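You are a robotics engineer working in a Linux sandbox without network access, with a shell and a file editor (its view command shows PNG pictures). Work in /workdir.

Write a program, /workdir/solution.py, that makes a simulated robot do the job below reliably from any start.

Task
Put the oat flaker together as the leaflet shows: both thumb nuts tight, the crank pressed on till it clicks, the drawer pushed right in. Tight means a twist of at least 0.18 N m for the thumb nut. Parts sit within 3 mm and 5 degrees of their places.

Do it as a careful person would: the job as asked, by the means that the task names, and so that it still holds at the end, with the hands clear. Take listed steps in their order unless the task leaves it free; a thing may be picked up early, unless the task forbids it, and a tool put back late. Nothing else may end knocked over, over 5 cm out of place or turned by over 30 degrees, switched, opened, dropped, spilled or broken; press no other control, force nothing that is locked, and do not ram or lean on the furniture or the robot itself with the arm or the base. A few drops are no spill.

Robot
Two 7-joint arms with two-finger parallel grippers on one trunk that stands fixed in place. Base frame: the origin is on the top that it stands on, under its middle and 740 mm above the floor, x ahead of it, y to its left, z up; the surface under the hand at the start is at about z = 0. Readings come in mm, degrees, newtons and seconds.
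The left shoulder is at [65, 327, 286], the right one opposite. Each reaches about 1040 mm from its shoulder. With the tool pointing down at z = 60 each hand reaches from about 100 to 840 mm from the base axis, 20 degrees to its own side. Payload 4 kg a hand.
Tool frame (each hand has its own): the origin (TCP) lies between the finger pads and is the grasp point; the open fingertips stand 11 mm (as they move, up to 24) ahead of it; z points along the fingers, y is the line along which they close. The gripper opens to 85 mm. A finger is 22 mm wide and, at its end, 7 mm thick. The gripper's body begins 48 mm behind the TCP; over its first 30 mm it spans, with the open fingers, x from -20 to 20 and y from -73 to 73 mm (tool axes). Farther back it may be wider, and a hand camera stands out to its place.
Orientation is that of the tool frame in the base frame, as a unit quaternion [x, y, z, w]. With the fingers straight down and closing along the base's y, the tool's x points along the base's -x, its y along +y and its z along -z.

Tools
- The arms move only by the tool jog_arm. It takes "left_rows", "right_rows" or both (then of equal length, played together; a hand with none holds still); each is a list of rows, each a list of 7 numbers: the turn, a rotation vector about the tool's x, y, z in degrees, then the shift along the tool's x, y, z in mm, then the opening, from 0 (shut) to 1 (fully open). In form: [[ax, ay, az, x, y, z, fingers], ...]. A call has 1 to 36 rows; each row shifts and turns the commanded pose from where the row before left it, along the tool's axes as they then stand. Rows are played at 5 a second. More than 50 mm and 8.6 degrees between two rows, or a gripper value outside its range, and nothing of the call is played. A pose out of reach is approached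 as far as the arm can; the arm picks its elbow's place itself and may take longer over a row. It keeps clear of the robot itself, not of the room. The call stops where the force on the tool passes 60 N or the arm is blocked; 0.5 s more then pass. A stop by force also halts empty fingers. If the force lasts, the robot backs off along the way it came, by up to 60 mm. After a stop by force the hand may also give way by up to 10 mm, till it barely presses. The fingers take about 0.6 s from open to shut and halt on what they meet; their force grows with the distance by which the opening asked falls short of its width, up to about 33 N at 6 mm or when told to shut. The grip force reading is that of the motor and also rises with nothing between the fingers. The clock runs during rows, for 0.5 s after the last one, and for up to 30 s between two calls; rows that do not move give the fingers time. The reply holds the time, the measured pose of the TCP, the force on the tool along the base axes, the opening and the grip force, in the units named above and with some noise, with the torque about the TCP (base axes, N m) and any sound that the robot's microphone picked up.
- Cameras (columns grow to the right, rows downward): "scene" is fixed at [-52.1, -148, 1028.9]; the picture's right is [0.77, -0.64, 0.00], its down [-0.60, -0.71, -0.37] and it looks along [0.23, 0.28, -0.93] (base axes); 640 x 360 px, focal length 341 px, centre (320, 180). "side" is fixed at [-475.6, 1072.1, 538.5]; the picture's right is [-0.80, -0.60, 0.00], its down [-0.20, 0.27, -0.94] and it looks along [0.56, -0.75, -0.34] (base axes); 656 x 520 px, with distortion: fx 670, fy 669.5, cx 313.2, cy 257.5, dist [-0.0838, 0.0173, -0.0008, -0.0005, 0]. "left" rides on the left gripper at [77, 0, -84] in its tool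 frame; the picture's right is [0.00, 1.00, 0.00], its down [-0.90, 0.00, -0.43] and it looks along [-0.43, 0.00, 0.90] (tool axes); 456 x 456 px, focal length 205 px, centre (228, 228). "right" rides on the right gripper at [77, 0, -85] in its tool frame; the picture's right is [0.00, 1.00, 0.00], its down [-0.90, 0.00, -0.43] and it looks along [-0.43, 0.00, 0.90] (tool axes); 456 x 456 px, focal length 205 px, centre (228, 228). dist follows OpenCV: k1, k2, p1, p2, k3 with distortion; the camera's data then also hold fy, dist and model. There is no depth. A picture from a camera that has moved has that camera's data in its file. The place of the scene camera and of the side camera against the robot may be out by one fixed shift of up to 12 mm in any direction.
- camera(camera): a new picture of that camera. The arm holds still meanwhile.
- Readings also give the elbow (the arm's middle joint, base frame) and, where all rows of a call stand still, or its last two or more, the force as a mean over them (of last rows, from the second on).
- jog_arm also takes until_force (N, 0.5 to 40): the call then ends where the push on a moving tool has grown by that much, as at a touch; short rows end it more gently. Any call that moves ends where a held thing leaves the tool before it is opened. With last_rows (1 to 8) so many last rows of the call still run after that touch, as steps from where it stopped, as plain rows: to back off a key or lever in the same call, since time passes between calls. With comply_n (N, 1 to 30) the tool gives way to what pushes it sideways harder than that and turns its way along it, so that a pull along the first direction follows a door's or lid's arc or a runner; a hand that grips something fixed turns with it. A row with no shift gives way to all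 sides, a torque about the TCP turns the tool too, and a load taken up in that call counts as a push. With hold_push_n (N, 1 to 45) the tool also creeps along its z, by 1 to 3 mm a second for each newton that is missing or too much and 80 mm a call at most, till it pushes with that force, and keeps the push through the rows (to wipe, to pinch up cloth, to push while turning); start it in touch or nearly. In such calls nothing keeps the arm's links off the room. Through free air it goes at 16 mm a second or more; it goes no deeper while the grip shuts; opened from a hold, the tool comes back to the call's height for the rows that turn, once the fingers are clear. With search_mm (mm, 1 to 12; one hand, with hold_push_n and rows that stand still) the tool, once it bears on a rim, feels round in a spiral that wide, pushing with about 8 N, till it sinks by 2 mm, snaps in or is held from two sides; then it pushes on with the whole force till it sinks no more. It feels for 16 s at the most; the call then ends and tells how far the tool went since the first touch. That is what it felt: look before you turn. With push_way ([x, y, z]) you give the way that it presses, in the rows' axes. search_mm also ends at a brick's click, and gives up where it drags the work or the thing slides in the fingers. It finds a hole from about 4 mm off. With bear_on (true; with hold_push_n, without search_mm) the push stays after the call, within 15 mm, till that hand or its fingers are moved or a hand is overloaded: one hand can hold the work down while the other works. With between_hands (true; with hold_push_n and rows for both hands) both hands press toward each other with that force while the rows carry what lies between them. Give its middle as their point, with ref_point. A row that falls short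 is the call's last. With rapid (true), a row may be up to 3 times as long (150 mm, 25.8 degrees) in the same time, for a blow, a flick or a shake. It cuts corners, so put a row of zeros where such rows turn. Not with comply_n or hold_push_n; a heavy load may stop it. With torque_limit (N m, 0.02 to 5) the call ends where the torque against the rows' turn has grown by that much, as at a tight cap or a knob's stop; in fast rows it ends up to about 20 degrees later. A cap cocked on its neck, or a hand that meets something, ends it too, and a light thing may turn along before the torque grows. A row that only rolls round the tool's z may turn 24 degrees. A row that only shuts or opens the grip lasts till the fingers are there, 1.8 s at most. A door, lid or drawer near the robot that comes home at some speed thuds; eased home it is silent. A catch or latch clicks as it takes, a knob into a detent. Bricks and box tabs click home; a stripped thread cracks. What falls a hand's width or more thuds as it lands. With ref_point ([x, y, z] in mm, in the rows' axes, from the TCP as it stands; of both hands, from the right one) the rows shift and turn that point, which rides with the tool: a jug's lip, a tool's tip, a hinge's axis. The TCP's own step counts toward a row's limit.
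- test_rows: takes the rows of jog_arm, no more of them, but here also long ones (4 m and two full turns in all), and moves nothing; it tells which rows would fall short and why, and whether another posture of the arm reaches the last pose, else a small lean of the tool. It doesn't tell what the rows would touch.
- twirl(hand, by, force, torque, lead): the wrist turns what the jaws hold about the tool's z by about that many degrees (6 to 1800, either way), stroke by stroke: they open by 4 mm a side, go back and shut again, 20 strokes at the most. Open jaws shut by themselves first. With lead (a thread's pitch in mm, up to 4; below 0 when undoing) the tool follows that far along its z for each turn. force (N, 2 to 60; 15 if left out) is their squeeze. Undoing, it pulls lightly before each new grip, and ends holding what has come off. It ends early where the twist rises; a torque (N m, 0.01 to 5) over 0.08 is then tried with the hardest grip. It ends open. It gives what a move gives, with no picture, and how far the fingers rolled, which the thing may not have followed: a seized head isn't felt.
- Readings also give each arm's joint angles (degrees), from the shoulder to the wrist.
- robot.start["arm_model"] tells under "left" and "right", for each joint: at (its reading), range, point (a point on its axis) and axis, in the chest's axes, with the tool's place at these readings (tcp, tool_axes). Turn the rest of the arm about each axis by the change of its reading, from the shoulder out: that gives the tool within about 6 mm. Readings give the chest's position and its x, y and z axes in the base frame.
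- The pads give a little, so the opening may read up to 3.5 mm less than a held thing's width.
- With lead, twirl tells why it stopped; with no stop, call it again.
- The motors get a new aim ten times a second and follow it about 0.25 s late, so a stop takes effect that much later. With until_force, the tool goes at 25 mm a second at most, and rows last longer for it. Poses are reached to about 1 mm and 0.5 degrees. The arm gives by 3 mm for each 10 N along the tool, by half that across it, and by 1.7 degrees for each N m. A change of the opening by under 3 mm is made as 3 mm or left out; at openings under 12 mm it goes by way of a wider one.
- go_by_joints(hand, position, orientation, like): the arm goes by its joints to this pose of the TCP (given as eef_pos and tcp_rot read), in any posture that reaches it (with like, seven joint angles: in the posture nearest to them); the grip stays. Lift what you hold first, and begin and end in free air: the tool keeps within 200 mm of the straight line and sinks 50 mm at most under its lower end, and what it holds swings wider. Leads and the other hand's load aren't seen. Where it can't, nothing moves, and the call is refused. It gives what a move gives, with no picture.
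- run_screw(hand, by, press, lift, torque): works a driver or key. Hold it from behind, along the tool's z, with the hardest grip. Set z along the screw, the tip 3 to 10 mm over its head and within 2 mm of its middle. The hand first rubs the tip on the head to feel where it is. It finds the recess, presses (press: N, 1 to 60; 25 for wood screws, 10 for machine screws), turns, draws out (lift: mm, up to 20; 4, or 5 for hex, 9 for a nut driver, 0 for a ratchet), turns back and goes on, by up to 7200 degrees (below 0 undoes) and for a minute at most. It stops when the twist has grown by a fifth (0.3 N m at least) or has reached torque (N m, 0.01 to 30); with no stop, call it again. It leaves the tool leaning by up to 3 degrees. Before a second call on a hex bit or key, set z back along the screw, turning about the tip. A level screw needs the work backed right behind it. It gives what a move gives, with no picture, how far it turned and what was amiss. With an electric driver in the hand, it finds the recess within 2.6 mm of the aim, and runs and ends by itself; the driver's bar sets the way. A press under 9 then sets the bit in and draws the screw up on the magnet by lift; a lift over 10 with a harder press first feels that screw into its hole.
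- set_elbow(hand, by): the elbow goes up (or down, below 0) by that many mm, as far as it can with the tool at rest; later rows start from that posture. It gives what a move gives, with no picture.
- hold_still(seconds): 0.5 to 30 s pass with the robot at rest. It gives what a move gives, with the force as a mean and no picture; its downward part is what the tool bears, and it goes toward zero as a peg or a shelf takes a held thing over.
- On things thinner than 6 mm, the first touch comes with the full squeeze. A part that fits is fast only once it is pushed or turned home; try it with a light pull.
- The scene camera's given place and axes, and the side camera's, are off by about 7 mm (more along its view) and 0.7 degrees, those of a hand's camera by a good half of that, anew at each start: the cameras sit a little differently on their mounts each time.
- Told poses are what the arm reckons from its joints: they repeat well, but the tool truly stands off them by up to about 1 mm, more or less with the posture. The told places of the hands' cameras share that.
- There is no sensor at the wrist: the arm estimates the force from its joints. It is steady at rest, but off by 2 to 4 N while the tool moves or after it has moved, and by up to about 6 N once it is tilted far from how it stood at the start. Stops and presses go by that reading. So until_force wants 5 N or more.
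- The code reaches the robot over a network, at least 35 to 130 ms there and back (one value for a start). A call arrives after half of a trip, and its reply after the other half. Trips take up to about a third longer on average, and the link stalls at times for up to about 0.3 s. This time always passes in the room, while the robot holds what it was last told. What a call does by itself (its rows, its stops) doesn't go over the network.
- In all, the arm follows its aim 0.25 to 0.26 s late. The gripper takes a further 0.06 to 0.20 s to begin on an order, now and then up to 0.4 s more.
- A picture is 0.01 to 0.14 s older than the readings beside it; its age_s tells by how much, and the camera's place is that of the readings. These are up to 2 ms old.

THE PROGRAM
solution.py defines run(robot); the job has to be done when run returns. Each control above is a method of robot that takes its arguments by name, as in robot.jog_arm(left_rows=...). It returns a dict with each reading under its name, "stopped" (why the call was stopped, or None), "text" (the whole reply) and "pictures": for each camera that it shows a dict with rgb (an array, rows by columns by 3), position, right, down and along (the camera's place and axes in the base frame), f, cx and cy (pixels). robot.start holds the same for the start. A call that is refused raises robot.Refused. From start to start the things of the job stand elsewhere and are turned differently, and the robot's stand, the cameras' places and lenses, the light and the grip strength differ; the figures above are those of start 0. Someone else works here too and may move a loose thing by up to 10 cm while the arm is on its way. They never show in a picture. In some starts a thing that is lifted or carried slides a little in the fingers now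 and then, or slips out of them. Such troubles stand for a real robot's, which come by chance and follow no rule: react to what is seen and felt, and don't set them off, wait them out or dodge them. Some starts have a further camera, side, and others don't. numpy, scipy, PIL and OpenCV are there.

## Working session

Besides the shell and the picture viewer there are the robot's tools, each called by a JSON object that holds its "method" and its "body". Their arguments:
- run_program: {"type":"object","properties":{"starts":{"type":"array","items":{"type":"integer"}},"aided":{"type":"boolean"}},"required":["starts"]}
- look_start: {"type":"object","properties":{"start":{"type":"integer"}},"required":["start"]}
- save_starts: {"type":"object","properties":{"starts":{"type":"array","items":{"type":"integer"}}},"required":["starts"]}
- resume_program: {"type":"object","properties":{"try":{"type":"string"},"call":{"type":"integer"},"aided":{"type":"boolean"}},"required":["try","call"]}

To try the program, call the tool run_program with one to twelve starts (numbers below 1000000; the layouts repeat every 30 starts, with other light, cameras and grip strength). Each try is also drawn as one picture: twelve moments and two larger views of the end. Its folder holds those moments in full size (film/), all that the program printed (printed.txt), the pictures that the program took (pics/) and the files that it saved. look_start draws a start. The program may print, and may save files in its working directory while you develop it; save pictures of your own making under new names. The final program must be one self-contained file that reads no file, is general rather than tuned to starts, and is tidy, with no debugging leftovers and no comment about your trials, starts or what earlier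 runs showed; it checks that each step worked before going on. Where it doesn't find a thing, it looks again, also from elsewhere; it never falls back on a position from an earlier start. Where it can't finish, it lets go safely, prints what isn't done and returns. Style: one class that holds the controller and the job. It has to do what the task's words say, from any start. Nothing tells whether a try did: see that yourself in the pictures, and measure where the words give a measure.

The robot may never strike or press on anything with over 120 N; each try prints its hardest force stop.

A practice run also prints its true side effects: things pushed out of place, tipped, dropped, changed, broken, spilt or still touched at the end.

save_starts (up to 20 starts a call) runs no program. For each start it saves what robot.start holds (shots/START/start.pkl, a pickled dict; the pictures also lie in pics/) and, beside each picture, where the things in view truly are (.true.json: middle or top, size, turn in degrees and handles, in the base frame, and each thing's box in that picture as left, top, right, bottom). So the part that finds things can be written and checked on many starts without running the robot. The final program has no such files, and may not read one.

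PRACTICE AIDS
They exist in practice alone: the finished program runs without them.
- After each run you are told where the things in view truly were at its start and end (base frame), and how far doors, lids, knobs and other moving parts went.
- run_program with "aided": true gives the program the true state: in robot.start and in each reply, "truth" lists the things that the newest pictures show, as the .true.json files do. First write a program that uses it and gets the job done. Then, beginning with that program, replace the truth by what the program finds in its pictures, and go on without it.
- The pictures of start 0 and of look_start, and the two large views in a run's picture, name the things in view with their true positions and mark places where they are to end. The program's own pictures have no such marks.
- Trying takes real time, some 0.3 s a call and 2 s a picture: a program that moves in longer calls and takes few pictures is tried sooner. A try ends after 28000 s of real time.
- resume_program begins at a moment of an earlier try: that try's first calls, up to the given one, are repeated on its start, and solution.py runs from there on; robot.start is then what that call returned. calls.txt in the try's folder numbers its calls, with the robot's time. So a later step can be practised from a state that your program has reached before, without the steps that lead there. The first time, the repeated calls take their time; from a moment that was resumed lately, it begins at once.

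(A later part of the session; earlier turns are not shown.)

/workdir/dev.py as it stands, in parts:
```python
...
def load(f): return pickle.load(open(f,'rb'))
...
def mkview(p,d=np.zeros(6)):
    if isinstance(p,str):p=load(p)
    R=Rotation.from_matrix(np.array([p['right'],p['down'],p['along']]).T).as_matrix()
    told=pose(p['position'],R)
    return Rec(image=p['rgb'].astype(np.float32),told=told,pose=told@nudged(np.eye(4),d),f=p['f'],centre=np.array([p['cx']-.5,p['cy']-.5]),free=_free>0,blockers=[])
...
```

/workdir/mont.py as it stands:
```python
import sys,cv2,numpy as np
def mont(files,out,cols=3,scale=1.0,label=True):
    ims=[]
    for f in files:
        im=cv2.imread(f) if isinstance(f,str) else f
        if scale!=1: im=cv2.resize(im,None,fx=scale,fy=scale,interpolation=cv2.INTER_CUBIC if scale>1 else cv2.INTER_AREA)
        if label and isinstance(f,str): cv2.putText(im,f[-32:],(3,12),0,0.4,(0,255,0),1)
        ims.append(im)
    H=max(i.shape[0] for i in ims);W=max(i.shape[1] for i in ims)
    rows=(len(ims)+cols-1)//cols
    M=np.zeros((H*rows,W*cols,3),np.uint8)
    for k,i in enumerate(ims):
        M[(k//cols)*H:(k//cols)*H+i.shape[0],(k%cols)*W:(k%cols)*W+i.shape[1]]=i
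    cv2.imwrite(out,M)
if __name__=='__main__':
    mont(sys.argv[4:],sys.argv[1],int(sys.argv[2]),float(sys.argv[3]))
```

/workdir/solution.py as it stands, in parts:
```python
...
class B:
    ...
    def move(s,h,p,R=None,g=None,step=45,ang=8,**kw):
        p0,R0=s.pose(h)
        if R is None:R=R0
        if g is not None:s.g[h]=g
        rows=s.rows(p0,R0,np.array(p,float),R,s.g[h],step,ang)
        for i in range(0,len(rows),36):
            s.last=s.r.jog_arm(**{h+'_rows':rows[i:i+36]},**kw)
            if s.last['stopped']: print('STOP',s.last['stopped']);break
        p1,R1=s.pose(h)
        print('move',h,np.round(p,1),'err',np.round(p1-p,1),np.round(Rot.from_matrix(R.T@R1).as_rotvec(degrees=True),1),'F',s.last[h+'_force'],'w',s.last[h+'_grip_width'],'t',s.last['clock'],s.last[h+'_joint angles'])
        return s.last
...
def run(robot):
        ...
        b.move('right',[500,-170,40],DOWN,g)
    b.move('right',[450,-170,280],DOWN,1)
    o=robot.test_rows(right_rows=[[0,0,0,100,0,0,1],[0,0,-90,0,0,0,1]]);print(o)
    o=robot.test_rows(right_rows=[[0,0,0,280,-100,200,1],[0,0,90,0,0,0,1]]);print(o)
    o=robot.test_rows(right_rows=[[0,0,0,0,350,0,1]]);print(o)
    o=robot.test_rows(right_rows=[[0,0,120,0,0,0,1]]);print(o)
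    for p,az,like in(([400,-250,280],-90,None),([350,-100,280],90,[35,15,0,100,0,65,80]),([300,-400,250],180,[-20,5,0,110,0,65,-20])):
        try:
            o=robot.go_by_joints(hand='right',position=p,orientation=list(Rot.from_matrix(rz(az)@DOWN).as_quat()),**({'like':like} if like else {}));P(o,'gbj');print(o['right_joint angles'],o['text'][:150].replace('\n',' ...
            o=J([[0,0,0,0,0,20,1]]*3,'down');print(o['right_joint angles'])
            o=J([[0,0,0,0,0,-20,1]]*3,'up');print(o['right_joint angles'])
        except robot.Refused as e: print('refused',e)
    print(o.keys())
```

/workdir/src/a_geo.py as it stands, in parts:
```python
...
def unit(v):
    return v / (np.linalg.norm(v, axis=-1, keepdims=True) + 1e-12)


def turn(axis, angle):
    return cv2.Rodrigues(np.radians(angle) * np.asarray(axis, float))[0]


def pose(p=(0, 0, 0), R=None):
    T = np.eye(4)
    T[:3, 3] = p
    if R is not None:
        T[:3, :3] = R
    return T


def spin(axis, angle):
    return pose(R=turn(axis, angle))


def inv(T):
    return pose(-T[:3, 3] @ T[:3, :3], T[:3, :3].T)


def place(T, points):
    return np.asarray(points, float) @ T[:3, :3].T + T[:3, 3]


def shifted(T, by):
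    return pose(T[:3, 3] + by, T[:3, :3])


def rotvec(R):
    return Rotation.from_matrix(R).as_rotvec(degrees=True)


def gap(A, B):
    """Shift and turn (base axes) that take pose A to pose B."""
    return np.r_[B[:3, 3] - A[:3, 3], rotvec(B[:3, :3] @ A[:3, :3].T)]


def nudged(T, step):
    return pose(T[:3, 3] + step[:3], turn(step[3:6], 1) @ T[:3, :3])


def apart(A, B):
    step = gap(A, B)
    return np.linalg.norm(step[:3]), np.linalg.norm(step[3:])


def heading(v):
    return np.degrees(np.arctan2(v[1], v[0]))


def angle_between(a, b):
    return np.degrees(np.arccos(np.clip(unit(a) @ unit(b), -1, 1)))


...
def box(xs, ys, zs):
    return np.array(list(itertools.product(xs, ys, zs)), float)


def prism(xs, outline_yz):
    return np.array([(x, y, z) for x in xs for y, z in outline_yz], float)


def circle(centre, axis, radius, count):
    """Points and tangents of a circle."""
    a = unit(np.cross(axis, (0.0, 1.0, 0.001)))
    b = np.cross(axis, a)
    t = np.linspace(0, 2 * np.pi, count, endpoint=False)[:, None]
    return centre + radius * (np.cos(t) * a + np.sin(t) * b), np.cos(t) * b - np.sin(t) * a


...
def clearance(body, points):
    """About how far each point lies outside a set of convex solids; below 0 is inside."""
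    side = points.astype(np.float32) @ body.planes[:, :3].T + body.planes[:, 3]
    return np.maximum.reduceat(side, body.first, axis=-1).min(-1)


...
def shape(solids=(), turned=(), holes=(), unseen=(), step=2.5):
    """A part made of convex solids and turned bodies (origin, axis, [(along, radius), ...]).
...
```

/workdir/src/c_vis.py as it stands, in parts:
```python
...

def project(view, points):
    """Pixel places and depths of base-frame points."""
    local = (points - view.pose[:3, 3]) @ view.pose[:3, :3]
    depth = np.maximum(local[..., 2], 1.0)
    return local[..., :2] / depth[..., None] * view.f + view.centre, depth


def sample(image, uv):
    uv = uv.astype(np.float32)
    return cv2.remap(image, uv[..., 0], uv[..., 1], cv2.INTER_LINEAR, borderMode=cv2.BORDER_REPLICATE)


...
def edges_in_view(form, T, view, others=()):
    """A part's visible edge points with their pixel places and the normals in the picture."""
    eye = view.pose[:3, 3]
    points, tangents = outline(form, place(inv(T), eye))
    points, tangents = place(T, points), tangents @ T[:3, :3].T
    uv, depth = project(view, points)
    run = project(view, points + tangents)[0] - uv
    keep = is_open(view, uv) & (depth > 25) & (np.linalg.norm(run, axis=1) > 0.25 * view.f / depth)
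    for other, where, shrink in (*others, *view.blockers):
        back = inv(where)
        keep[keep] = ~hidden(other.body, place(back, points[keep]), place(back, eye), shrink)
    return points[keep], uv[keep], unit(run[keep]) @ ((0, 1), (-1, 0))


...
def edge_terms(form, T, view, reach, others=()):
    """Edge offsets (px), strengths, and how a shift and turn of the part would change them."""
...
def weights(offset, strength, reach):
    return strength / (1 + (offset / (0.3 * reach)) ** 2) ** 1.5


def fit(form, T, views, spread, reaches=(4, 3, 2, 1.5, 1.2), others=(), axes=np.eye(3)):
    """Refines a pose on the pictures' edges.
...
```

```bash
cd /workdir
cat > src/b_parts.py <<'E'
# ---------------------------------------------------------------- the things of the job
# The flaker's own frame stands on the table midway between the studs: x points to the crank's
# side, y to the back.  Each part is modelled the way round that it is fitted.

CHEEK_TOP, AXLE_HEIGHT, SLOT_Y, STUD_X, STUD_TOP, BASE_TOP = 122.0, 100.0, 18.5, 42.0, 155.0, 14.0
BOARD_TOP = 8.0


def frame_shape():
    front = [(-45, 14), (-22.7, 14), (-22.7, 118.7), (-24.7, 122), (-37, 122), (-45, 114)]
    back = [(51, 14), (22.7, 14), (22.7, 118.7), (24.7, 122), (39, 122), (51, 110)]
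    closed = [(51, 14), (51, 110), (39, 122)]
    solids = [prism((-57, -51), closed + [(-37, 122), (-45, 114), (-45, 14)]),
              prism((51, 57), closed + [(-14.3, 122), (-14.3, 14)]),
              box((-33, 33), (45, 51), (14, 74))]
    for inner, outer, through in ((-33, -51, -51), (33, 51, 57)):
        solids += [prism((inner, through), front), prism((inner, outer), back),
                   box((inner, outer), (-14.3, 14.3), (14, 122)),
                   box((inner, through), (-22.7, -14.3), (14, 96.3)),
                   box((inner, outer), (14.3, 22.7), (14, 96.3))]
    studs = [((x, 0, 0), Z, [(CHEEK_TOP, 4), (STUD_TOP, 4)]) for x in (-STUD_X, STUD_X)]
    return shape(solids, studs, unseen=[box((-75, 75), (-100, 60), (0, BASE_TOP))])


def roller_shape(right_end):
    profile = [(-49.4, 3.5), (-30.6, 3.5), (-30.6, 18), (30.6, 18), (30.6, 3.5)] + right_end
    return shape(turned=[((0, 0, 0), X, profile)], step=2)


def drawer_shape():
    solids = [box((-31, 31), (-47.5, 47.5), (0, 4))]
    for s in (-1, 1):
        solids += [box((26 * s, 31 * s), (-47.5, 47.5), (0, 46)), box((-31, 31), (42.5 * s, 47.5 * s), (0, 46))]
    return shape(solids, [((0, -47.5, 27.5), -Y, [(0, 3.5), (10, 3.5), (10, 8.8), (19.7, 8.8)])])


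SHAPES = {
    "frame": frame_shape(),
    "short roller": roller_shape([(49.4, 3.5)]),
    "long roller": roller_shape([(59, 3.5), (59, 7), (62, 7), (62, 3.5), (77.5, 3.5)]),
    "block": shape([box((-9, 9), (-34, 34), (0, 12)), box((-7, 7), (14.7, 22.3), (-17.5, 0)),
                    box((-7, 7), (-22.3, -14.7), (-17.5, 0))],
                   holes=[((0, 0, z), Z, 4.4) for z in (0, 12)], step=1.7),
    "cover": shape([box((-57, 57), (-26, 26), (0, 6))],
                   holes=[((x, 0, z), Z, r) for x, r in ((-STUD_X, 4.4), (0, 13.2), (STUD_X, 4.4)) for z in (0, 6)],
                   step=2),
    "nut": shape(turned=[((0, 0, 0), Z, [(0, 8), (5, 8), (5, 14), (17, 14)])],
                 holes=[((0, 0, z), Z, 3.9) for z in (0, 17)], step=1.2),
    "hopper": shape(turned=[((0, 0, 0), Z, [(0, 12), (7, 12), (7, 18.8), (10, 18.8), (10, 16.6), (46, 29), (78, 29)])],
                    holes=[((0, 0, 78), Z, 27.3)], step=2),
    "crank": shape([box((17, 22), (-6.5, 6.5), (-65, 0))],
                   [((0, 0, 0), X, [(0, 10.8), (22, 10.8)]),
                    ((0, 0, -60), X, [(22, 7), (26, 11.3), (61.5, 11.3), (66, 7)])],
                   holes=[((0, 0, 0), X, 4.1)], step=1.5),
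    "drawer": drawer_shape(),
}


# ---------------------------------------------------------------- the robot's own shape

FULL_OPENING = 85.3


def fingertip(opening):
    """How far the fingertips stand ahead of the TCP."""
    return np.sqrt(57.15 ** 2 - (min(opening, 85.0) / 2 - 5) ** 2) - 32.5


def gripper_solids(opening):
    """Pads, knuckles and links of both fingers, then palm, body, wrist and camera (tool frame)."""
    half, tip = opening / 2, fingertip(opening)
    solids = []
    for s in (-1, 1):
        for width, corners in (
                (11, [(half, tip), (half + 7, tip), (half + 9.5, tip - 20), (half + 12, tip - 38), (half, tip - 38)]),
                (14, [(half + 1, tip - 38), (half + 16, tip - 34), (half + 31, tip - 48), (half + 1, tip - 52)]),
                (20, [(half + 2, tip - 46), (half + 31, tip - 46), (half / 2.5 + 56, -70), (8, -84), (5, -70)])):
            solids.append(prism((-width, width), [(s * y, z) for y, z in corners]))
    return solids + [box((-20, 20), (-38, 38), (-80, -48)), box((-38, 38), (-42, 42), (-145, -72)),
                     box((-48, 75), (-48, 48), (-200, -145)), box((38, 100), (-24, 24), (-118, -74))]


def skin(solids, spacing):
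    """Points all over the solids' edges and face diagonals."""
    points = []
    for corners in solids:
        for a, b in itertools.combinations(corners, 2):
            points.append(np.linspace(a, b, int(np.linalg.norm(b - a) / spacing) + 2))
    points = np.vstack(points)
    return points[np.unique((points / (0.5 * spacing)).round(), axis=0, return_index=True)[1]]


E
cat > tmp/o.py <<'E'
import sys; sys.path.insert(0,'.')
from dev import *
dl,dr=np.load('tmp/d3.npy');ims=[]
for g in('1','0.6','0.3','0'):
    p=load(f'runs/006_start3/grip{g}.pkl');v=mkview(p,dr);v.free[:]=True;v.free=np.ones((456,456),bool)
    r=p['read'];T=pose(r['right_eef_pos'],Rotation.from_quat(r['right_tcp_rot']).as_matrix())
    im=cv2.resize(np.clip(v.image[:,:,::-1]*1.8,0,255).astype(np.uint8),None,fx=2,fy=2)
    for s in gripper_solids(r['right_grip_width'])[:7]:
        uv=project(v,place(T,s))[0];h=cv2.convexHull((uv*2+.5).astype(np.int32));cv2.polylines(im,[h],True,(0,255,0),1)
    ims.append(np.ascontiguousarray(im[::-1,::-1][:480]))
mont(ims,'tmp/a.png',2)
d=load('shots/3/start.pkl')
for h in('left','right'):
    m=d['arm_model'][h];T=np.eye(4);out=[]
    for q,p,a in zip(m['at'],m['point'],m['axis']):
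        p=np.array(p);a=unit(np.array(a));print(h,place(T,p),T[:3,:3]@a)
        R=turn(a,-q);T=T@pose(p-R@p,R)
    print(place(T,m['tcp']),T[:3,:3]@np.array(m['tool_axes']).T)
E
python tmp/o.py
```

```text
left [  60.   330.  -128.3] [ 0.  0. -1.]
left [ 59.97 335.37   0.  ] [-0.  1.  0.]
left [ 60.01 341.79 210.45] [0. 0. 1.]
left [ 60.1  335.38 420.85] [ 0.  1. -0.]
left [ 60.17 329.04 629.22] [0. 0. 1.]
left [ 60.19 328.9  735.12] [-0.  1. -0.]
left [ 60.18 328.73 902.52] [ 0. -0.  1.]
[  60.13  328.71 1044.62] [[-1. -0.  0.]
 [ 0. -1. -0.]
 [ 0. -0.  1.]]
right [  60.  -330.  -128.3] [0. 0. 1.]
right [  59.96 -335.38    0.  ] [0. 1. 0.]
right [  60.03 -341.71  210.43] [-0. -0. -1.]
right [  60.   -335.34  420.78] [-0.  1. -0.]
right [  60.   -328.98  629.16] [-0.  0. -1.]
right [  59.99 -328.79  735.15] [-0.  1. -0.]
right [  60.06 -328.67  902.55] [-0.  0. -1.]
[  60.08 -328.76 1044.65] [[-1.  0.  0.]
 [-0. -1. -0.]
 [ 0. -0.  1.]]
```

View /workdir/tmp/a.png

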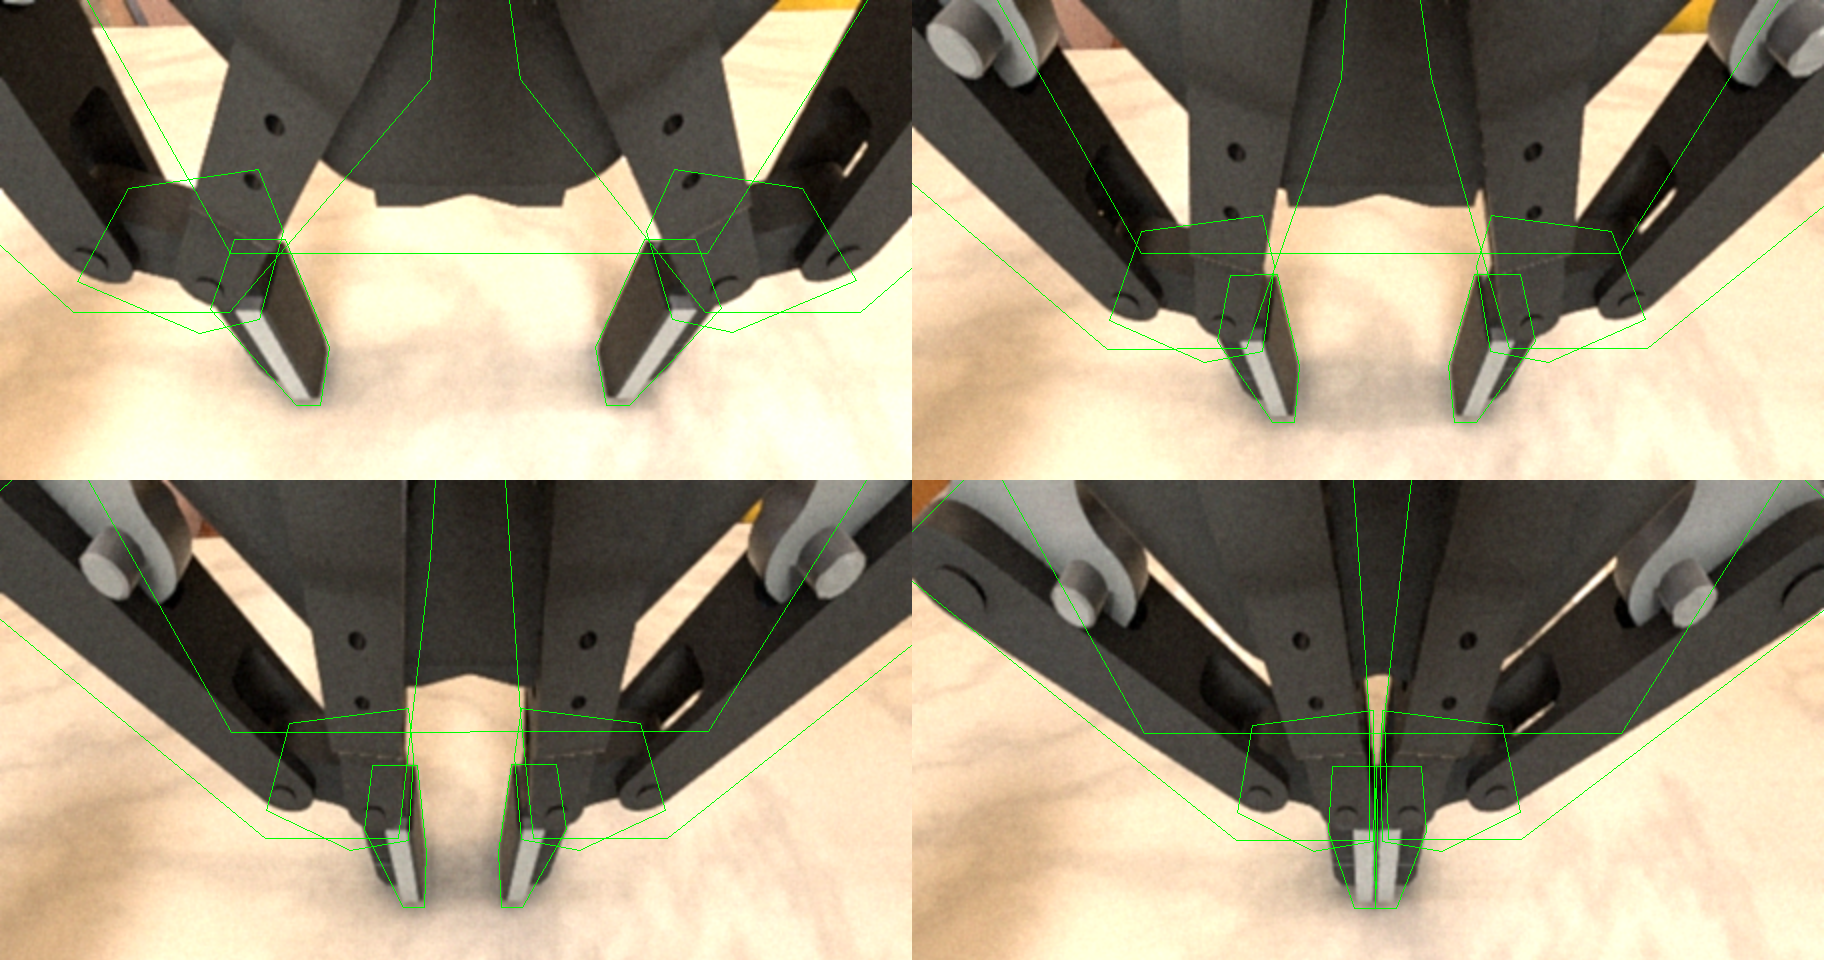

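```bash
cd /workdir; cat >> src/b_parts.py <<'E'
UPPER_ARM, FOREARM, WRIST_TO_TCP = 420.8, 314.3, 309.5
SWIVELS = np.radians(np.arange(-75, 76, 7.5))
TRUNK = [((0, 0, 0), (0, 0, 150), 55), ((-30, 0, 170), (-330, 0, 950), 35)]


def zyz(R):
    """Both sets of z-y-z angles of each of several rotations."""
    first = np.arctan2(R[:, 1, 2], R[:, 0, 2])
    bend = np.arccos(np.clip(R[:, 2, 2], -1, 1))
    last = np.arctan2(R[:, 2, 1], -R[:, 2, 0])
    both = np.stack([np.c_[first, bend, last], np.c_[first + np.pi, -bend, last + np.pi]])
    return (np.degrees(both) + 180) % 360 - 180


def postures(arm, T):
    """Joint angles and elbow places that reach a tool pose, and the wrist's place."""
    wrist = T[:3, 3] - WRIST_TO_TCP * T[:3, 2]
    span = np.linalg.norm(wrist - arm.shoulder)
    if not 245 < span < UPPER_ARM + FOREARM - 12:
        return np.zeros((0, 7)), np.zeros((0, 3)), wrist
    line = (wrist - arm.shoulder) / span
    aside = unit(np.cross(Z, line))
    along = (span ** 2 + UPPER_ARM ** 2 - FOREARM ** 2) / (2 * span)
    out = np.cos(SWIVELS)[:, None] * np.cross(line, aside) + np.sin(SWIVELS)[:, None] * aside
    elbows = arm.shoulder + along * line + np.sqrt(UPPER_ARM ** 2 - along ** 2) * out
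    upper, lower = unit(elbows - arm.shoulder), unit(wrist - elbows)
    hinge = unit(np.cross(upper, lower))
    shoulder = zyz(np.stack([np.cross(hinge, upper), hinge, upper], axis=2))
    hand = zyz(np.stack([np.cross(hinge, lower), hinge, lower], axis=1) @ (T[:3, :3] * (-1, -1, 1)))
    bend = np.full((len(SWIVELS), 1), angle_between(upper[0], lower[0]))
    joints = np.vstack([np.hstack([s, bend, h]) for s in shoulder for h in hand])
    return joints * arm.signs, np.tile(elbows, (4, 1)), wrist


def line_distance(points, a, b):
    a, run = np.asarray(a, float), np.subtract(b, a)
    t = np.clip((points - a) @ run / (run @ run), 0, 1)
    return np.linalg.norm(points - a - t[..., None] * run, axis=-1)


# ---------------------------------------------------------------- ways to hold the parts

ROLLERS = ("short roller", "long roller")


def pinches(kind, T):
    """Where a part can be pinched: (middle, closing axis, width, depth for the fingertips, cost)."""
    def round_about(axis, middle, width, depth, cost=0.0, rolls=(0, -12, 12, -24, 24)):
        up = T[2, :3]
        if abs(axis @ up) > 0.8:
            first = unit(np.cross(axis, (0.0, 1.0, 0.001)))
            return [(middle, turn(axis, a) @ first, width, depth, cost) for a in range(0, 180, 15)]
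        return [(middle, turn(axis, a) @ unit(np.cross(axis, up)), width, depth, cost + (a / 20) ** 2) for a in rolls]

    if kind in ROLLERS:
        return round_about(X, (0, 0, 0), 36, 8 if kind == "short roller" else 5)
    if kind == "block":
        return [((0, 0, 6), X, 18, 5, 0), ((0, 0, 6), Y, 68, 4.5, 1.5), ((0, 0, 6), Z, 12, 7, 1.5)]
    if kind == "cover":
        return [((0, 0, 3), Y, 52, 8, 0), ((0, 0, 3), Y, 52, 1.8, 2)]
    if kind == "nut":
        return round_about(Z, (0, 0, 11), 28, 6, rolls=(0,))
    if kind == "hopper":
        return round_about(Z, (0, 0, 63), 58, 12, rolls=(0,))
    if kind == "crank":
        return round_about(X, (40, 0, -60), 22.6, 7, rolls=(0,))
    return [((0, -30, 32), X, 62, 10, 0)]


def grasps(kind, T):
    """Tool poses that take a part lying at T, leaning by up to 45 degrees."""
    for middle, closing, width, depth, cost in pinches(kind, T):
        closing = T[:3, :3] @ closing
        if abs(closing[2]) > 0.45:
            continue
        down = unit(closing * closing[2] - Z)
        for y, lean in itertools.product((closing, -closing), (0, -10, 10, -20, 20, -30, 30, -38, 38, -45, 45)):
            ahead = np.cross(y, down) * (1 if lean >= 0 else -1)
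            c, s = np.cos(np.radians(lean)), np.sin(np.radians(abs(lean)))
            z = c * down + s * ahead
            tips = place(T, middle) + depth * down + 11 * ((c - c * c + s * s) * ahead - s * down)
            tool = pose(tips - fingertip(width) * z, np.c_[np.cross(y, z), y, z])
            yield Rec(tool=tool, width=width, lean=lean, cost=cost + (lean / (24 if lean < 0 else 16)) ** 2)


E
cat > src/f_job.py <<'E'
# ---------------------------------------------------------------- the controller and the job

class Trouble(Exception):
    """A step did not work out."""


HANDS = ("left", "right")
POINTING_DOWN = np.diag([-1.0, 1.0, -1.0])
CAMERA_LEAN = 25.5
JOINT_ROOM = np.array([168, 120, 168, 143, 168, 112, 168])


class FlakerAssembly:
    def __init__(self, robot):
        self.robot = robot
        self.reading = robot.start
        self.things = {}
        self.arms = {hand: self.make_arm(hand) for hand in HANDS}
        self.skins = {}

    def make_arm(self, hand):
        model = self.robot.start["arm_model"][hand]
        sign = np.sign(model["axis"][0][2])
        chest = np.array(self.robot.start["chest position"])
        return Rec(hand=hand, side=1 if hand == "left" else -1, shoulder=chest + model["point"][0] * (X + Y),
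                   signs=np.array([sign, 1, -sign, 1, -sign, 1, -sign]), aim=self.tool(hand),
                   opening=FULL_OPENING, mount=np.eye(4), held=None, parked=False)

    # ------------------------------------------------------------ readings and plain moves

    def tool(self, hand):
        return pose(self.reading[hand + "_eef_pos"], Rotation.from_quat(self.reading[hand + "_tcp_rot"]).as_matrix())

    def joints(self, hand):
        return np.array(self.reading[hand + "_joint angles"])

    def width(self, hand):
        return self.reading[hand + "_grip_width"]

    def force(self, hand):
        return np.array(self.reading[hand + "_force"])

    def other(self, hand):
        return HANDS[hand == "left"]

    def call(self, control, **arguments):
        self.reading = getattr(self.robot, control)(**arguments)
        return self.reading["stopped"]

    def rows(self, hand, path):
        """The rows that lead the commanded pose along a path."""
        arm = self.arms[hand]
        steps = [inv(a) @ b for a, b in zip([arm.aim] + path, path)]
        fingers = float(np.clip(arm.opening / FULL_OPENING, 0, 1))
        return [[*rotvec(s[:3, :3]).tolist(), *s[:3, 3].tolist(), fingers] for s in steps]

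    def follow(self, hand, path, **options):
        """Plays a path of poses; returns why it was stopped, if it was."""
        arm = self.arms[hand]
        arm.parked = False
        for first in range(0, len(path), 36):
            piece = path[first:first + 36]
            stopped = self.call("jog_arm", **{hand + "_rows": self.rows(hand, piece)}, **options)
            here = self.tool(hand)
            if stopped and "on the row's line" in stopped:
                passed = [T for a, b in zip([arm.aim] + piece, piece) for T in between(a, b, 0.25, 0.25)]
                arm.aim = min(passed, key=lambda T: sum(apart(T, here)))
            else:
                arm.aim = piece[-1]
            shift, twist = apart(arm.aim, here)
            if shift > 2.5 or twist > 1.5 or "hold_push_n" in options:
                arm.aim = here
            elif not options:
                arm.aim = nudged(arm.aim, 0.15 * gap(arm.aim, here))
            if stopped:
                return stopped
        return None

    def glide(self, hand, goal, step=30.0, **options):
        """Moves in a straight line."""
        return self.follow(hand, between(self.arms[hand].aim, goal, step, min(8.0, step)), **options)

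    def set_fingers(self, hand, opening):
        self.arms[hand].opening = min(opening, FULL_OPENING)
        self.follow(hand, [self.arms[hand].aim] * 3)

    def reaches(self, hand, path):
        rows = self.rows(hand, path[::-1][::len(path) // 36 + 1][::-1])
        return "fall short" not in self.robot.test_rows(**{hand + "_rows": rows})["text"]

    # ------------------------------------------------------------ room to move

    def posture(self, hand, T):
        """The easiest joint angles for a tool pose and their cost, or None."""
        arm = self.arms[hand]
        joints, elbows, wrist = postures(arm, T)
        if not len(joints):
            return None
        cost = (np.maximum(abs(joints) - (JOINT_ROOM - (40, 30, 40, 12, 40, 20, 40)), 0)
                / (25, 20, 25, 8, 25, 15, 25)) ** 2
        cost = cost.sum(1) + (np.tile(SWIVELS, 4) / 0.6) ** 2 + (joints[:, 2] / 110) ** 2 + (joints[:, 4] / 110) ** 2
        cost[(abs(joints) > JOINT_ROOM).any(1)] = np.inf
        t = np.linspace(0, 1, 6)[:, None, None]
        hand_line = np.linspace(wrist, T[:3, 3] - 60 * T[:3, 2], 6)
        links = np.concatenate([elbows + t * (wrist - elbows), np.repeat(hand_line[:, None], len(elbows), 1)])
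        posts = TRUNK + [(a.shoulder * (X + Y), a.shoulder, 52) for a in self.arms.values()]
        for a, b, radius in posts:
            cost[(line_distance(links, a, b) < radius + 55).any(0)] = np.inf
        best = np.argmin(cost)
        return Rec(joints=joints[best], cost=cost[best]) if np.isfinite(cost[best]) else None

    def hand_points(self, opening):
        key = int(round(opening))
        if key not in self.skins:
            solids = gripper_solids(key)
            wrist = np.vstack([circle(-z * Z, Z, 48, 12)[0] for z in range(200, 360, 20)])
            self.skins[key] = np.vstack([skin(solids[:6], 7), skin(solids[6:], 16), wrist])
        return self.skins[key]

    def room(self, points, ignore=(), extra=()):
        """The least distance of some points from the table and the known things."""
        points = points.reshape(-1, 3)
        least = points[:, 2].min()
        for thing in [t for name, t in self.things.items() if name not in ignore] + list(extra):
            form = SHAPES[thing.kind]
            local = place(inv(thing.pose), points)
            near = ((local > form.corners.min(0) - 25) & (local < form.corners.max(0) + 25)).all(1)
            if near.any():
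                least = min(least, clearance(form.body, local[near]).min())
        for arm in self.arms.values():
            least = min(least, line_distance(points, arm.shoulder * (X + Y), arm.shoulder).min() - 50)
        return min(least, 25.0)

    def hand_room(self, poses, opening, ignore=(), extra=()):
        points = self.hand_points(opening)
        return self.room(np.array([place(T, points) for T in poses]), ignore, extra)

    def path_is_clear(self, hand, path):
        """Whether the hand and its load keep clear all along a path, or no closer than at its ends."""
        arm = self.arms[hand]
        points, ignore = self.hand_points(self.width(hand)), ()
        if arm.held:
            ignore = (arm.held.name,)
            points = np.vstack([points, place(arm.held.grip, SHAPES[self.things[arm.held.name].kind].points[::3])])
        ends = [self.room(place(T, points), ignore) for T in (arm.aim, path[-1])]
        for T in path:
            need = min(18, *(room - 1.5 + 0.15 * apart(T, end)[0] for room, end in zip(ends, (arm.aim, path[-1]))))
            if self.room(place(T, points), ignore) < need:
                return False
        return True

    def travel(self, hand, goal):
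        """Brings the hand to a pose in free air, as low over the things as is safe."""
        arm = self.arms[hand]
        plan = self.posture(hand, goal)
        if plan is None:
            raise Trouble("a pose is out of reach")
        change = (plan.joints - self.joints(hand)) * arm.signs
        swing = change[::2].sum()
        settled = arm.held or abs(change[[0, 2, 4]]).max() < 110
        low = max(arm.aim[2, 3], goal[2, 3])
        heights = [None] + list(np.arange(low, max(low, 400) + 1, 30)) if settled else []
        tests = 0
        for height in heights:
            path = route(arm.aim, goal, height, swing)
            if tests < 4 and self.path_is_clear(hand, path):
                tests += 1
                if self.reaches(hand, path):
                    return self.arrive(hand, path)
        self.go_by_joints(hand, goal)

    def arrive(self, hand, path):
        stopped = self.follow(hand, path)
        if stopped:
            raise Trouble(stopped)
        shift, twist = apart(self.tool(hand), path[-1])
        if shift > 6 or twist > 3:
            raise Trouble(f"the {hand} hand fell short of a pose")

    def go_by_joints(self, hand, goal):
        """Rises, changes the arm's posture high over the table, and comes down to the goal."""
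        arm = self.arms[hand]
        if arm.aim[2, 3] < 330:
            self.glide(hand, shifted(arm.aim, (340 - arm.aim[2, 3]) * Z))
        reason = "no posture found"
        for height in (380, 330, 430):
            above = shifted(goal, max(height - goal[2, 3], 0) * Z)
            plan = self.posture(hand, above)
            if plan is None:
                continue
            try:
                stopped = self.call("go_by_joints", hand=hand, position=above[:3, 3].tolist(), like=plan.joints.tolist(),
                                    orientation=Rotation.from_matrix(above[:3, :3]).as_quat().tolist())
            except self.robot.Refused as refusal:
                reason = str(refusal)
                continue
            arm.parked = False
            arm.aim = self.tool(hand) if stopped else above
            if stopped:
                raise Trouble(stopped)
            path = between(above, goal, 35, 8)
            if not self.reaches(hand, path):
                raise Trouble("the way down is out of reach")
            return self.arrive(hand, path)
        raise Trouble(reason)

    def park(self, hand):
        arm = self.arms[hand]
        if not arm.parked:
            self.travel(hand, pose((300, 600 * arm.side, 380), turn(Z, 110 * arm.side) @ POINTING_DOWN))
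            arm.parked = True

    # ------------------------------------------------------------ looking

    def snap(self, hand):
        """A picture from a hand's camera, with the gripper masked out."""
        view = make_view(self.robot.camera(camera=hand)["pictures"][hand], self.arms[hand].mount)
        view.tool = self.tool(hand)
        for solid in gripper_solids(self.width(hand))[:7]:
            hull = cv2.convexHull(project(view, place(view.tool, solid))[0].round().astype(np.int32))
            mask = cv2.fillConvexPoly(np.zeros(view.free.shape, np.uint8), hull, 1)
            view.free &= cv2.dilate(mask, np.ones((5, 5), np.uint8)) == 0
        return view

    def viewpoint(self, target, distance, azimuth, lean=0.0):
        """The tool pose from which its camera looks at a point, leaning so far from straight down."""
        R = turn(Z, azimuth) @ turn(Y, CAMERA_LEAN - lean) @ POINTING_DOWN
        along = R @ (turn(Y, -CAMERA_LEAN) @ Z)
        return pose(np.asarray(target) - distance * along - R @ (77, 0, -84), R)

    def neighbours(self, name, T, within=190):
        """The things that may hide a part, as fit() takes them."""
        return [(SHAPES[t.kind], t.pose, 0.3) for n, t in self.things.items()
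                if n != name and np.linalg.norm((t.pose - T)[:2, 3]) < within and t.kind in SHAPES]

    def calibrate(self, hand):
        """Finds how the hand's camera truly sits by looking at the frame from all round."""
        arm, frame = self.arms[hand], self.things["frame"]
        self.park(self.other(hand))
        views = []
        for azimuth, lean in ((20, 22), (80, 8), (140, 38), (200, 10), (270, 32), (110, 22)):
            top = place(frame.pose, (0, 0, 110))
            for distance in (195, 240, 300):
                T = self.viewpoint(top, distance, arm.side * azimuth, lean)
                if self.posture(hand, T) and self.hand_room([T], FULL_OPENING) > 20:
                    self.travel(hand, T)
                    views.append(self.snap(hand))
                    break
        frame.pose, arm.mount, score = fit_mount(SHAPES["frame"], frame.pose, views)
        print(hand, "camera", gap(np.eye(4), arm.mount), "frame", frame.pose[:3, 3], score, len(views))

    def see_frame(self, view):
        frame = self.things["frame"]
        seen = refine(SHAPES["frame"], frame.pose, [view], (1.5, 1.5, 0.7, 0.2, 0.2, 1), self.neighbours("frame", frame.pose), 5)
        print("  frame", gap(frame.pose, seen.pose), round(seen.score, 2), seen.count)
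        frame.pose = seen.pose
        return seen

    def see_held(self, hand, view):
        """Finds how the part sits in the fingers."""
        held = self.arms[hand].held
        thing = self.things[held.name]
        T = view.tool @ held.grip
        seen = fit(SHAPES[thing.kind], T, [view], (1.5, 0.5, 0.8, 0.7, 2, 0.7), (3, 2, 1.5, 1.2, 1),
                   self.neighbours(held.name, T), view.tool[:3, :3])
        grip = inv(view.tool) @ seen.pose
        print("  held", gap(held.grip, grip), round(seen.score, 2), seen.count)
        held.grip, thing.pose = grip, seen.pose
        return seen

    def see_lying(self, name, views):
        thing = self.things[name]
        tilt = 6 if thing.kind == "block" else 0.5
        seen = refine(SHAPES[thing.kind], thing.pose, views, (3, 3, 0.8, tilt, tilt, 3), self.neighbours(name, thing.pose), 6)
        print("  lying", name, gap(thing.pose, seen.pose), round(seen.score, 2), seen.count)
        thing.pose = seen.pose
        return seen

    # ------------------------------------------------------------ choosing a grasp

    def seats(self, seat):
        """All poses in which a part counts as fitted, each with a cost."""
        kind, T = seat.kind, self.things["frame"].pose @ seat.pose
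        if kind == "short roller":
            turns = [(spin(X, a) @ spin(Z, b), 0) for a in range(0, 360, 12) for b in (0, 180)]
        elif kind == "long roller":
            turns = [(spin(X, a), 0) for a in range(0, 360, 12)]
        elif kind in ("block", "cover"):
            turns = [(spin(Z, b), 0) for b in (0, 180)]
        elif kind in ("nut", "hopper"):
            turns = [(spin(Z, b), 0) for b in range(0, 360, 30)]
        elif kind == "crank":
            turns = [(spin(X, a), 0) for a in (90, -90)]
        else:
            turns = [(np.eye(4), 0)]
        return [(T @ S, cost) for S, cost in turns]

    def plan(self, name, seat):
        """The hand, grasp and fitted pose that bring a part straight to its seat, or None."""
        thing = self.things[name]
        way = self.things["frame"].pose[:3, :3] @ seat.way
        options, known = [], {}

        def effort(hand, T):
            key = hand, (T[:3] * (9, 9, 9, 0.2)).round().astype(int).tobytes()
            if key not in known:
                known[key] = self.posture(hand, T)
            return known[key]

        goals = self.seats(seat)
        for grasp in grasps(thing.kind, thing.pose):
            relative = inv(thing.pose) @ grasp.tool
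            for hand in HANDS:
                take = effort(hand, grasp.tool)
                if take is None:
                    continue
                across = max(0, -self.arms[hand].side * grasp.tool[1, 3]) / 120
                for goal, cost in goals:
                    tool = goal @ relative
                    lean = angle_between(tool[:3, 2], -Z)
                    put = effort(hand, tool) if lean <= seat.lean else None
                    if put:
                        cost = (cost + grasp.cost + take.cost + put.cost + across + (lean / 30) ** 2
                                + abs(take.joints - put.joints).max() / 150 + seat.bias(tool))
                        options.append(Rec(cost=cost, hand=hand, grasp=grasp, goal=goal, tool=tool))
        for option in sorted(options, key=lambda o: o.cost):
            grasp = option.grasp
            if not hasattr(grasp, "opening"):
                grasp.opening = self.approach_opening(name, grasp)
            if grasp.opening:
                poses = [shifted(option.tool, -d * way) for d in (seat.drop, seat.drop + 12, seat.drop + 30)]
                if self.hand_room(poses, grasp.width + 5, (name,)) > 0.8:
                    return option
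        return None

    def approach_opening(self, name, grasp):
        """The widest useful opening with which the hand gets down to a grasp, or None."""
        if self.hand_room([grasp.tool], grasp.width, (name,)) < 0.8:
            return None
        for spare in (22, 15, 9):
            opening = min(grasp.width + spare, FULL_OPENING)
            poses = [shifted(grasp.tool, d * Z) for d in (0, 15, 35)]
            if self.hand_room(poses, opening) > 1.5:
                return opening
        return None

    # ------------------------------------------------------------ picking and fitting

    def pick(self, name, option):
        hand, grasp = option.hand, option.grasp
        arm, thing = self.arms[hand], self.things[name]
        relative = inv(thing.pose) @ grasp.tool
        self.park(self.other(hand))
        if arm.opening < FULL_OPENING:
            self.set_fingers(hand, FULL_OPENING)
        rise = 35 + np.ptp(place(thing.pose, SHAPES[thing.kind].corners)[:, 2]) / 2
        self.travel(hand, shifted(grasp.tool, (rise + 40) * Z))
        views = [self.snap(hand)]
        self.glide(hand, shifted(grasp.tool, rise * Z))
        views.append(self.snap(hand))
        self.see_lying(name, views)
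        tool = thing.pose @ relative
        arm.opening = grasp.opening
        self.follow(hand, between(arm.aim, shifted(tool, rise * Z), 5, 3) + [shifted(tool, rise * Z)] * 2)
        stopped = self.glide(hand, tool, 5, until_force=9)
        if stopped:
            raise Trouble(stopped)
        self.set_fingers(hand, 0)
        print("picked", name, hand, "lean", grasp.lean, "width", self.width(hand), self.reading[hand + "_grasp_force"], self.joints(hand))
        arm.held = Rec(name=name, grip=inv(self.tool(hand)) @ thing.pose, width=self.width(hand))
        arm.held.grip[1, 3] = inv(relative)[1, 3]
        self.follow(hand, between(arm.aim, shifted(arm.aim, 12 * Z), 4, 8) + between(shifted(arm.aim, 12 * Z), shifted(arm.aim, 55 * Z), 15, 8))
        print("  lifted", self.force(hand), self.width(hand))

    def line_up(self, hand, seat, variant):
        """Holds the part just off its seat and corrects its place by sight; returns the seated tool pose."""
        arm = self.arms[hand]
        for attempt in range(3):
            frame = self.things["frame"].pose
            tool = frame @ variant @ inv(arm.held.grip)
            hover = shifted(tool, -(seat.depth + (14, 5, 5)[attempt]) * frame[:3, :3] @ seat.way)
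            if attempt == 0:
                self.travel(hand, hover)
            else:
                self.glide(hand, hover, 6)
            if attempt == 2:
                return tool
            view = self.snap(hand)
            self.things[arm.held.name].pose = view.tool @ arm.held.grip
            self.see_held(hand, view)
            self.see_frame(view)

    def left_to_go(self, hand, tool, way):
        return (tool - self.tool(hand))[:3, 3] @ way

    def insert(self, hand, seat, tool):
        way = self.things["frame"].pose[:3, :3] @ seat.way
        for attempt in range(3):
            stopped = self.glide(hand, shifted(tool, (3 if seat.drop == 0 else -seat.drop) * way), 2.5, until_force=7)
            left = self.left_to_go(hand, tool, way)
            print("  insert left", round(left, 1), "off", gap(tool, self.tool(hand)), self.force(hand), bool(stopped))
            if left < seat.drop + 1.5:
                return True
            arm = self.arms[hand]
            self.follow(hand, [arm.aim] * 3, hold_push_n=8, search_mm=3, push_way=(way @ arm.aim[:3, :3]).tolist())
            print("  search:", self.reading["stopped"], self.reading["text"].split("clock")[0], gap(tool, self.tool(hand)), self.force(hand))
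            tool = shifted(self.tool(hand), self.left_to_go(hand, tool, way) * way)
        return False

    def release(self, hand, spare=8, rise=45):
        arm = self.arms[hand]
        thing = self.things[arm.held.name]
        thing.pose = self.tool(hand) @ arm.held.grip
        self.set_fingers(hand, arm.held.width + spare)
        arm.held = None
        self.glide(hand, shifted(arm.aim, rise * Z), 10)

    def fit_part(self, name, seat):
        option = self.plan(name, seat)
        if option is None:
            raise Trouble("no grasp for " + name)
        hand = option.hand
        variant = inv(self.things["frame"].pose) @ option.goal
        print("== plan", name, hand, "cost", round(option.cost, 1), "lean", option.grasp.lean, "tool z", option.tool[:3, 2], "x", option.tool[:3, 0])
        self.pick(name, option)
        tool = self.line_up(hand, seat, variant)
        self.insert(hand, seat, tool)
        return hand, variant


E
cat >> src/a_geo.py <<'E'
E
python - <<'E'
import re
p='/workdir/src/a_geo.py';s=open(p).read()
s=s.replace('''def heading(v):''','''def between(A, B, step, twist):
    """Poses on the straight way from A to B, at most so many mm and degrees apart."""
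    move = gap(A, B)
    count = int(max(np.linalg.norm(move[:3]) / step, np.linalg.norm(move[3:]) / twist)) + 1
    return [nudged(A, move * (i + 1) / count) for i in range(count)]


def route(A, B, height, swing):
    """Poses from A up to a height (None: straight), across and down to B.

    The tool turns about the upright the way round that comes nearest to swing.
    """
    a, b = (T if height is None else shifted(T, (height - T[2, 3]) * Z) for T in (A, B))
    whole = B[:3, :3] @ A[:3, :3].T
    yaw = np.degrees(np.arctan2(whole[1, 0] - whole[0, 1], whole[0, 0] + whole[1, 1]))
    yaw += 360 * round((swing - yaw) / 360)
    move = gap(a, pose(b[:3, 3], turn(Z, -yaw) @ b[:3, :3]))
    count = int(max(np.linalg.norm(move[:3]) / 30, (abs(yaw) + np.linalg.norm(move[3:])) / 8)) + 1
    across = [nudged(nudged(a, move * t), np.r_[0, 0, 0, 0, 0, yaw * t]) for t in np.arange(1, count + 1) / count]
    return between(A, a, 30, 8) + across + between(b, B, 25, 8)


def heading(v):''')
open(p,'w').write(s)
p='/workdir/src/c_vis.py';s=open(p).read()
s=s.replace('''def project(view, points):''','''def make_view(picture, mount=np.eye(4)):
    """A picture with its camera's pose, corrected by what is known of the camera's mount."""
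    axes = np.array([picture["right"], picture["down"], picture["along"]]).T
    told = pose(picture["position"], Rotation.from_matrix(axes).as_matrix())
    image = picture["rgb"].astype(np.float32)
    free = np.zeros(image.shape[:2], bool)
    free[3:-3, 3:-3] = True
    return Rec(image=image, told=told, pose=told @ mount, f=picture["f"], free=free, field=None,
               centre=np.array([picture["cx"], picture["cy"]]) - 0.5)


def project(view, points):''')
s=s.replace("(*others, *view.blockers)","others")
s+='''def edge_field(image):
    """Each pixel's edge as a vector at twice its angle, of a length between 0 and 1."""
    gx, gy = (cv2.Sobel(image, cv2.CV_32F, *d, ksize=3) / 8 for d in ((1, 0), (0, 1)))
    field = np.dstack([(gx * gx - gy * gy).sum(2), 2 * (gx * gy).sum(2)])
    floor = 0.06 * (cv2.blur(image.mean(2), (5, 5)) + 25)
    return field / (np.linalg.norm(field, axis=2) + floor ** 2)[..., None]


def match(form, T, views, steps, others=()):
    """How well the pictures' edges fit the part after each of many small steps from T."""
    turns = Rotation.from_rotvec(steps[:, 3:], degrees=True).as_matrix()
    total, count = np.zeros(len(steps)), 0
    for view in views:
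        points, _, normals = edges_in_view(form, T, view, others)
        every = len(points) // 160 + 1
        points, normals = points[::every], normals[::every]
        if len(points) < 5:
            continue
        if view.field is None:
            view.field = cv2.GaussianBlur(edge_field(view.image), (0, 0), 1.0) * view.free[..., None]
        moved = (points - T[:3, 3]) @ turns.transpose(0, 2, 1) + (T[:3, 3] + steps[:, :3])[:, None]
        doubled = np.c_[normals[:, 0] ** 2 - normals[:, 1] ** 2, 2 * normals.prod(1)]
        total += (sample(view.field, project(view, moved)[0]) * doubled).sum((1, 2))
        count += len(points)
    return total / max(count, 1)


def grid(*ranges):
    return np.array(list(itertools.product(*ranges)), float)


def peaks(steps, scores, count, spacing):
    """The best of the steps that lie at least so far apart."""
    scores, found = scores.copy(), []
    while len(found) < count and scores.max() > -np.inf:
        found.append(steps[np.argmax(scores)])
        scores[np.linalg.norm(steps - found[-1], axis=1) < spacing] = -np.inf
    return found


def refine(form, T, views, spread, others=(), slack=6.0):
    """Like fit, for a standing part that may be off by slack (mm and degrees)."""
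    shifts = np.linspace(-slack, slack, 2 * int(slack / 1.5) + 1)
    steps = grid(shifts, shifts, [0], [0], [0], np.linspace(-slack, slack, 2 * int(slack / 3) + 1))
    scores = match(form, T, views, steps, others)
    fits = [fit(form, nudged(T, step), views, spread, (3, 2, 1.5, 1.2, 1), others)
            for step in peaks(steps, scores, 2, 4)]
    return max(fits, key=lambda f: f.score)


def fit_mount(form, T, views):
    """The pose of a standing part and the offset of the camera that took the views, found together."""
    loose = [refine(form, T, [view], (6, 6, 6, 0.5, 0.5, 3), slack=15) for view in views]
    poses = [seen.pose for seen in loose]
    state = np.zeros(12)
    prior = np.array([30, 30, 0.7, 0.15, 0.15, 10, 6, 6, 8, 0.5, 0.5, 0.5]) ** -2.0
    play = np.diag(np.array([0.3, 0.3, 0.3, 0.06, 0.06, 0.06]) ** 2)
    for reach in (2, 1.5, 1.2, 1.2, 1):
        normal, right = np.diag(prior), -prior * state
        for i, view in enumerate(views):
            poses[i] = fit(form, poses[i], [view], (2, 2, 2, 1, 1, 1), (reach,)).pose
            offset, strength, slopes = edge_terms(form, poses[i], view, reach)
            information = slopes.T * weights(offset, strength, reach) @ slopes / 4 + 1e-6 * np.eye(6)
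            trust = np.linalg.inv(np.linalg.inv(information) + play)

            def miss(s):
                camera = view.told @ nudged(np.eye(4), s[6:])
                return gap(nudged(T, s[:6]), camera @ inv(view.pose) @ poses[i])

            error = miss(state)
            slope = np.array([miss(state + 0.01 * d) - error for d in np.eye(12)]).T / 0.01
            if reach < 2:
                trust = trust / (1 + error @ trust @ error / 12)
            normal += slope.T @ trust @ slope
            right -= slope.T @ trust @ error
        state += np.linalg.solve(normal, right)
    T, mount = nudged(T, state[:6]), nudged(np.eye(4), state[6:])
    for view in views:
        view.pose = view.told @ mount
    return T, mount, fit(form, T, views, [0.01] * 6, (1.2,)).score


'''
open(p,'w').write(s)
E
cat > tail_aided.py <<'E'
import pickle,traceback
np.set_printoptions(precision=2,suppress=True,linewidth=200)
SHAPES['leaflet']=shape([prism((-210,210),[(-96,0),(96,0),(96,265),(92,265)])],step=8)
SHAPES['board']=shape([box((-110,110),(-100,100),(0,8))],step=6)
def from_truth(truth):
    out={}
    for t in truth:
        n=t['name']
        if 'size' not in t: continue
        T=pose(t['centre'],turn(Z,t['yaw']))
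        k={'oat flaker frame':'frame','bearing block':'block','roller cover':'cover','oat hopper':'hopper','oat drawer':'drawer','thumb nut':'nut','flaker crank':'crank','oat flaker leaflet':'leaflet','hopper board':'board','roller board':'board'}.get(n,n)
        if k not in SHAPES: continue
        if k=='frame': T=T@pose((0,20,-78))
        if k=='short roller': T=T@spin(Z,-90)
        if k=='long roller': T=T@spin(Z,-90)@pose((-14.3,0,0))
        if k=='block': T=T@(spin(Y,180) if t['tilt']>170 else np.eye(4))@pose((0,0,2.7))
        if k=='cover': T=T@pose((0,0,-3))
        if k=='hopper': T=T@pose((0,0,-39))
        if k=='nut': T=T@pose((0,0,-8.7))
        if k=='drawer': T=T@pose((0,10,-23))
        if k=='crank': T=T@spin(Z,5)@pose((-34.5,-29,0))@spin(X,90)
        if k in('leaflet','board'): T[2,3]=0
        i=1
        while k in('block','nut','board') and f'{k} {i}' in out: i+=1
        out[f'{k} {i}' if k in('block','nut','board') else k]=Rec(kind=k,pose=T)
    return out
def seat(kind,p,depth,way=-Z,drop=0,lean=46,bias=lambda T:0): return Rec(kind=kind,pose=pose(p),depth=depth,way=way,drop=drop,lean=lean,bias=bias)
def run(robot):
    j=FlakerAssembly(robot); j.things=from_truth(robot.start['truth'])
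    snap=j.snap;cnt=[0]
    def s2(hand):
        v=snap(hand);cnt[0]+=1
        pickle.dump(dict(view=vars(v)|dict(image=v.image.astype(np.uint8)),things={n:vars(t) for n,t in j.things.items()},hand=hand,held=j.arms[hand].held and vars(j.arms[hand].held)),open(f'v{cnt[0]:03d}.pkl','wb'));print('   [pic',cnt[0],']')
        return v
    j.snap=s2
    gbj=j.go_by_joints
    def g2(h,goal): print('   gbj',h,j.joints(h),'->',j.posture(h,goal).joints);gbj(h,goal);print('      at',j.joints(h))
    j.go_by_joints=g2
    for h in('right','left'): j.calibrate(h)
    for name,s in [('short roller',seat('short roller',(0,18.5,100),26)),('long roller',seat('long roller',(0,-18.5,100),26,drop=16)),
        ('block 1',seat('block',(-42,0,122),33)),('block 2',seat('block',(42,0,122),33)),('cover',seat('cover',(0,0,134),21))]:
        hand,variant=j.fit_part(name,s)
        j.release(hand,5)
        j.things[name].pose=j.things['frame'].pose@variant
        j.set_fingers(hand,85.3);v=j.snap(hand);j.see_frame(v);j.see_lying(name,[v])
    hand,variant=j.fit_part('nut 1',seat('nut',(42,0,155),0,lean=1))
    for i in range(4):
        j.call('twirl',hand=hand,by=720,lead=1.25,torque=0.25)
        print(j.reading['stopped'],j.reading['text'].split('clock')[0],j.tool(hand)[:3,3],j.joints(hand),j.reading['clock'])
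    print(j.reading['text'])
    j.snap(hand)
E
cat > build.sh <<'E'
#!/bin/bash
cd /workdir; cat src/[a-f]_*.py $1 > solution.py; python -m py_compile solution.py
E
chmod +x build.sh; ./build.sh tail_aided.py
```

```text
(no output)
```

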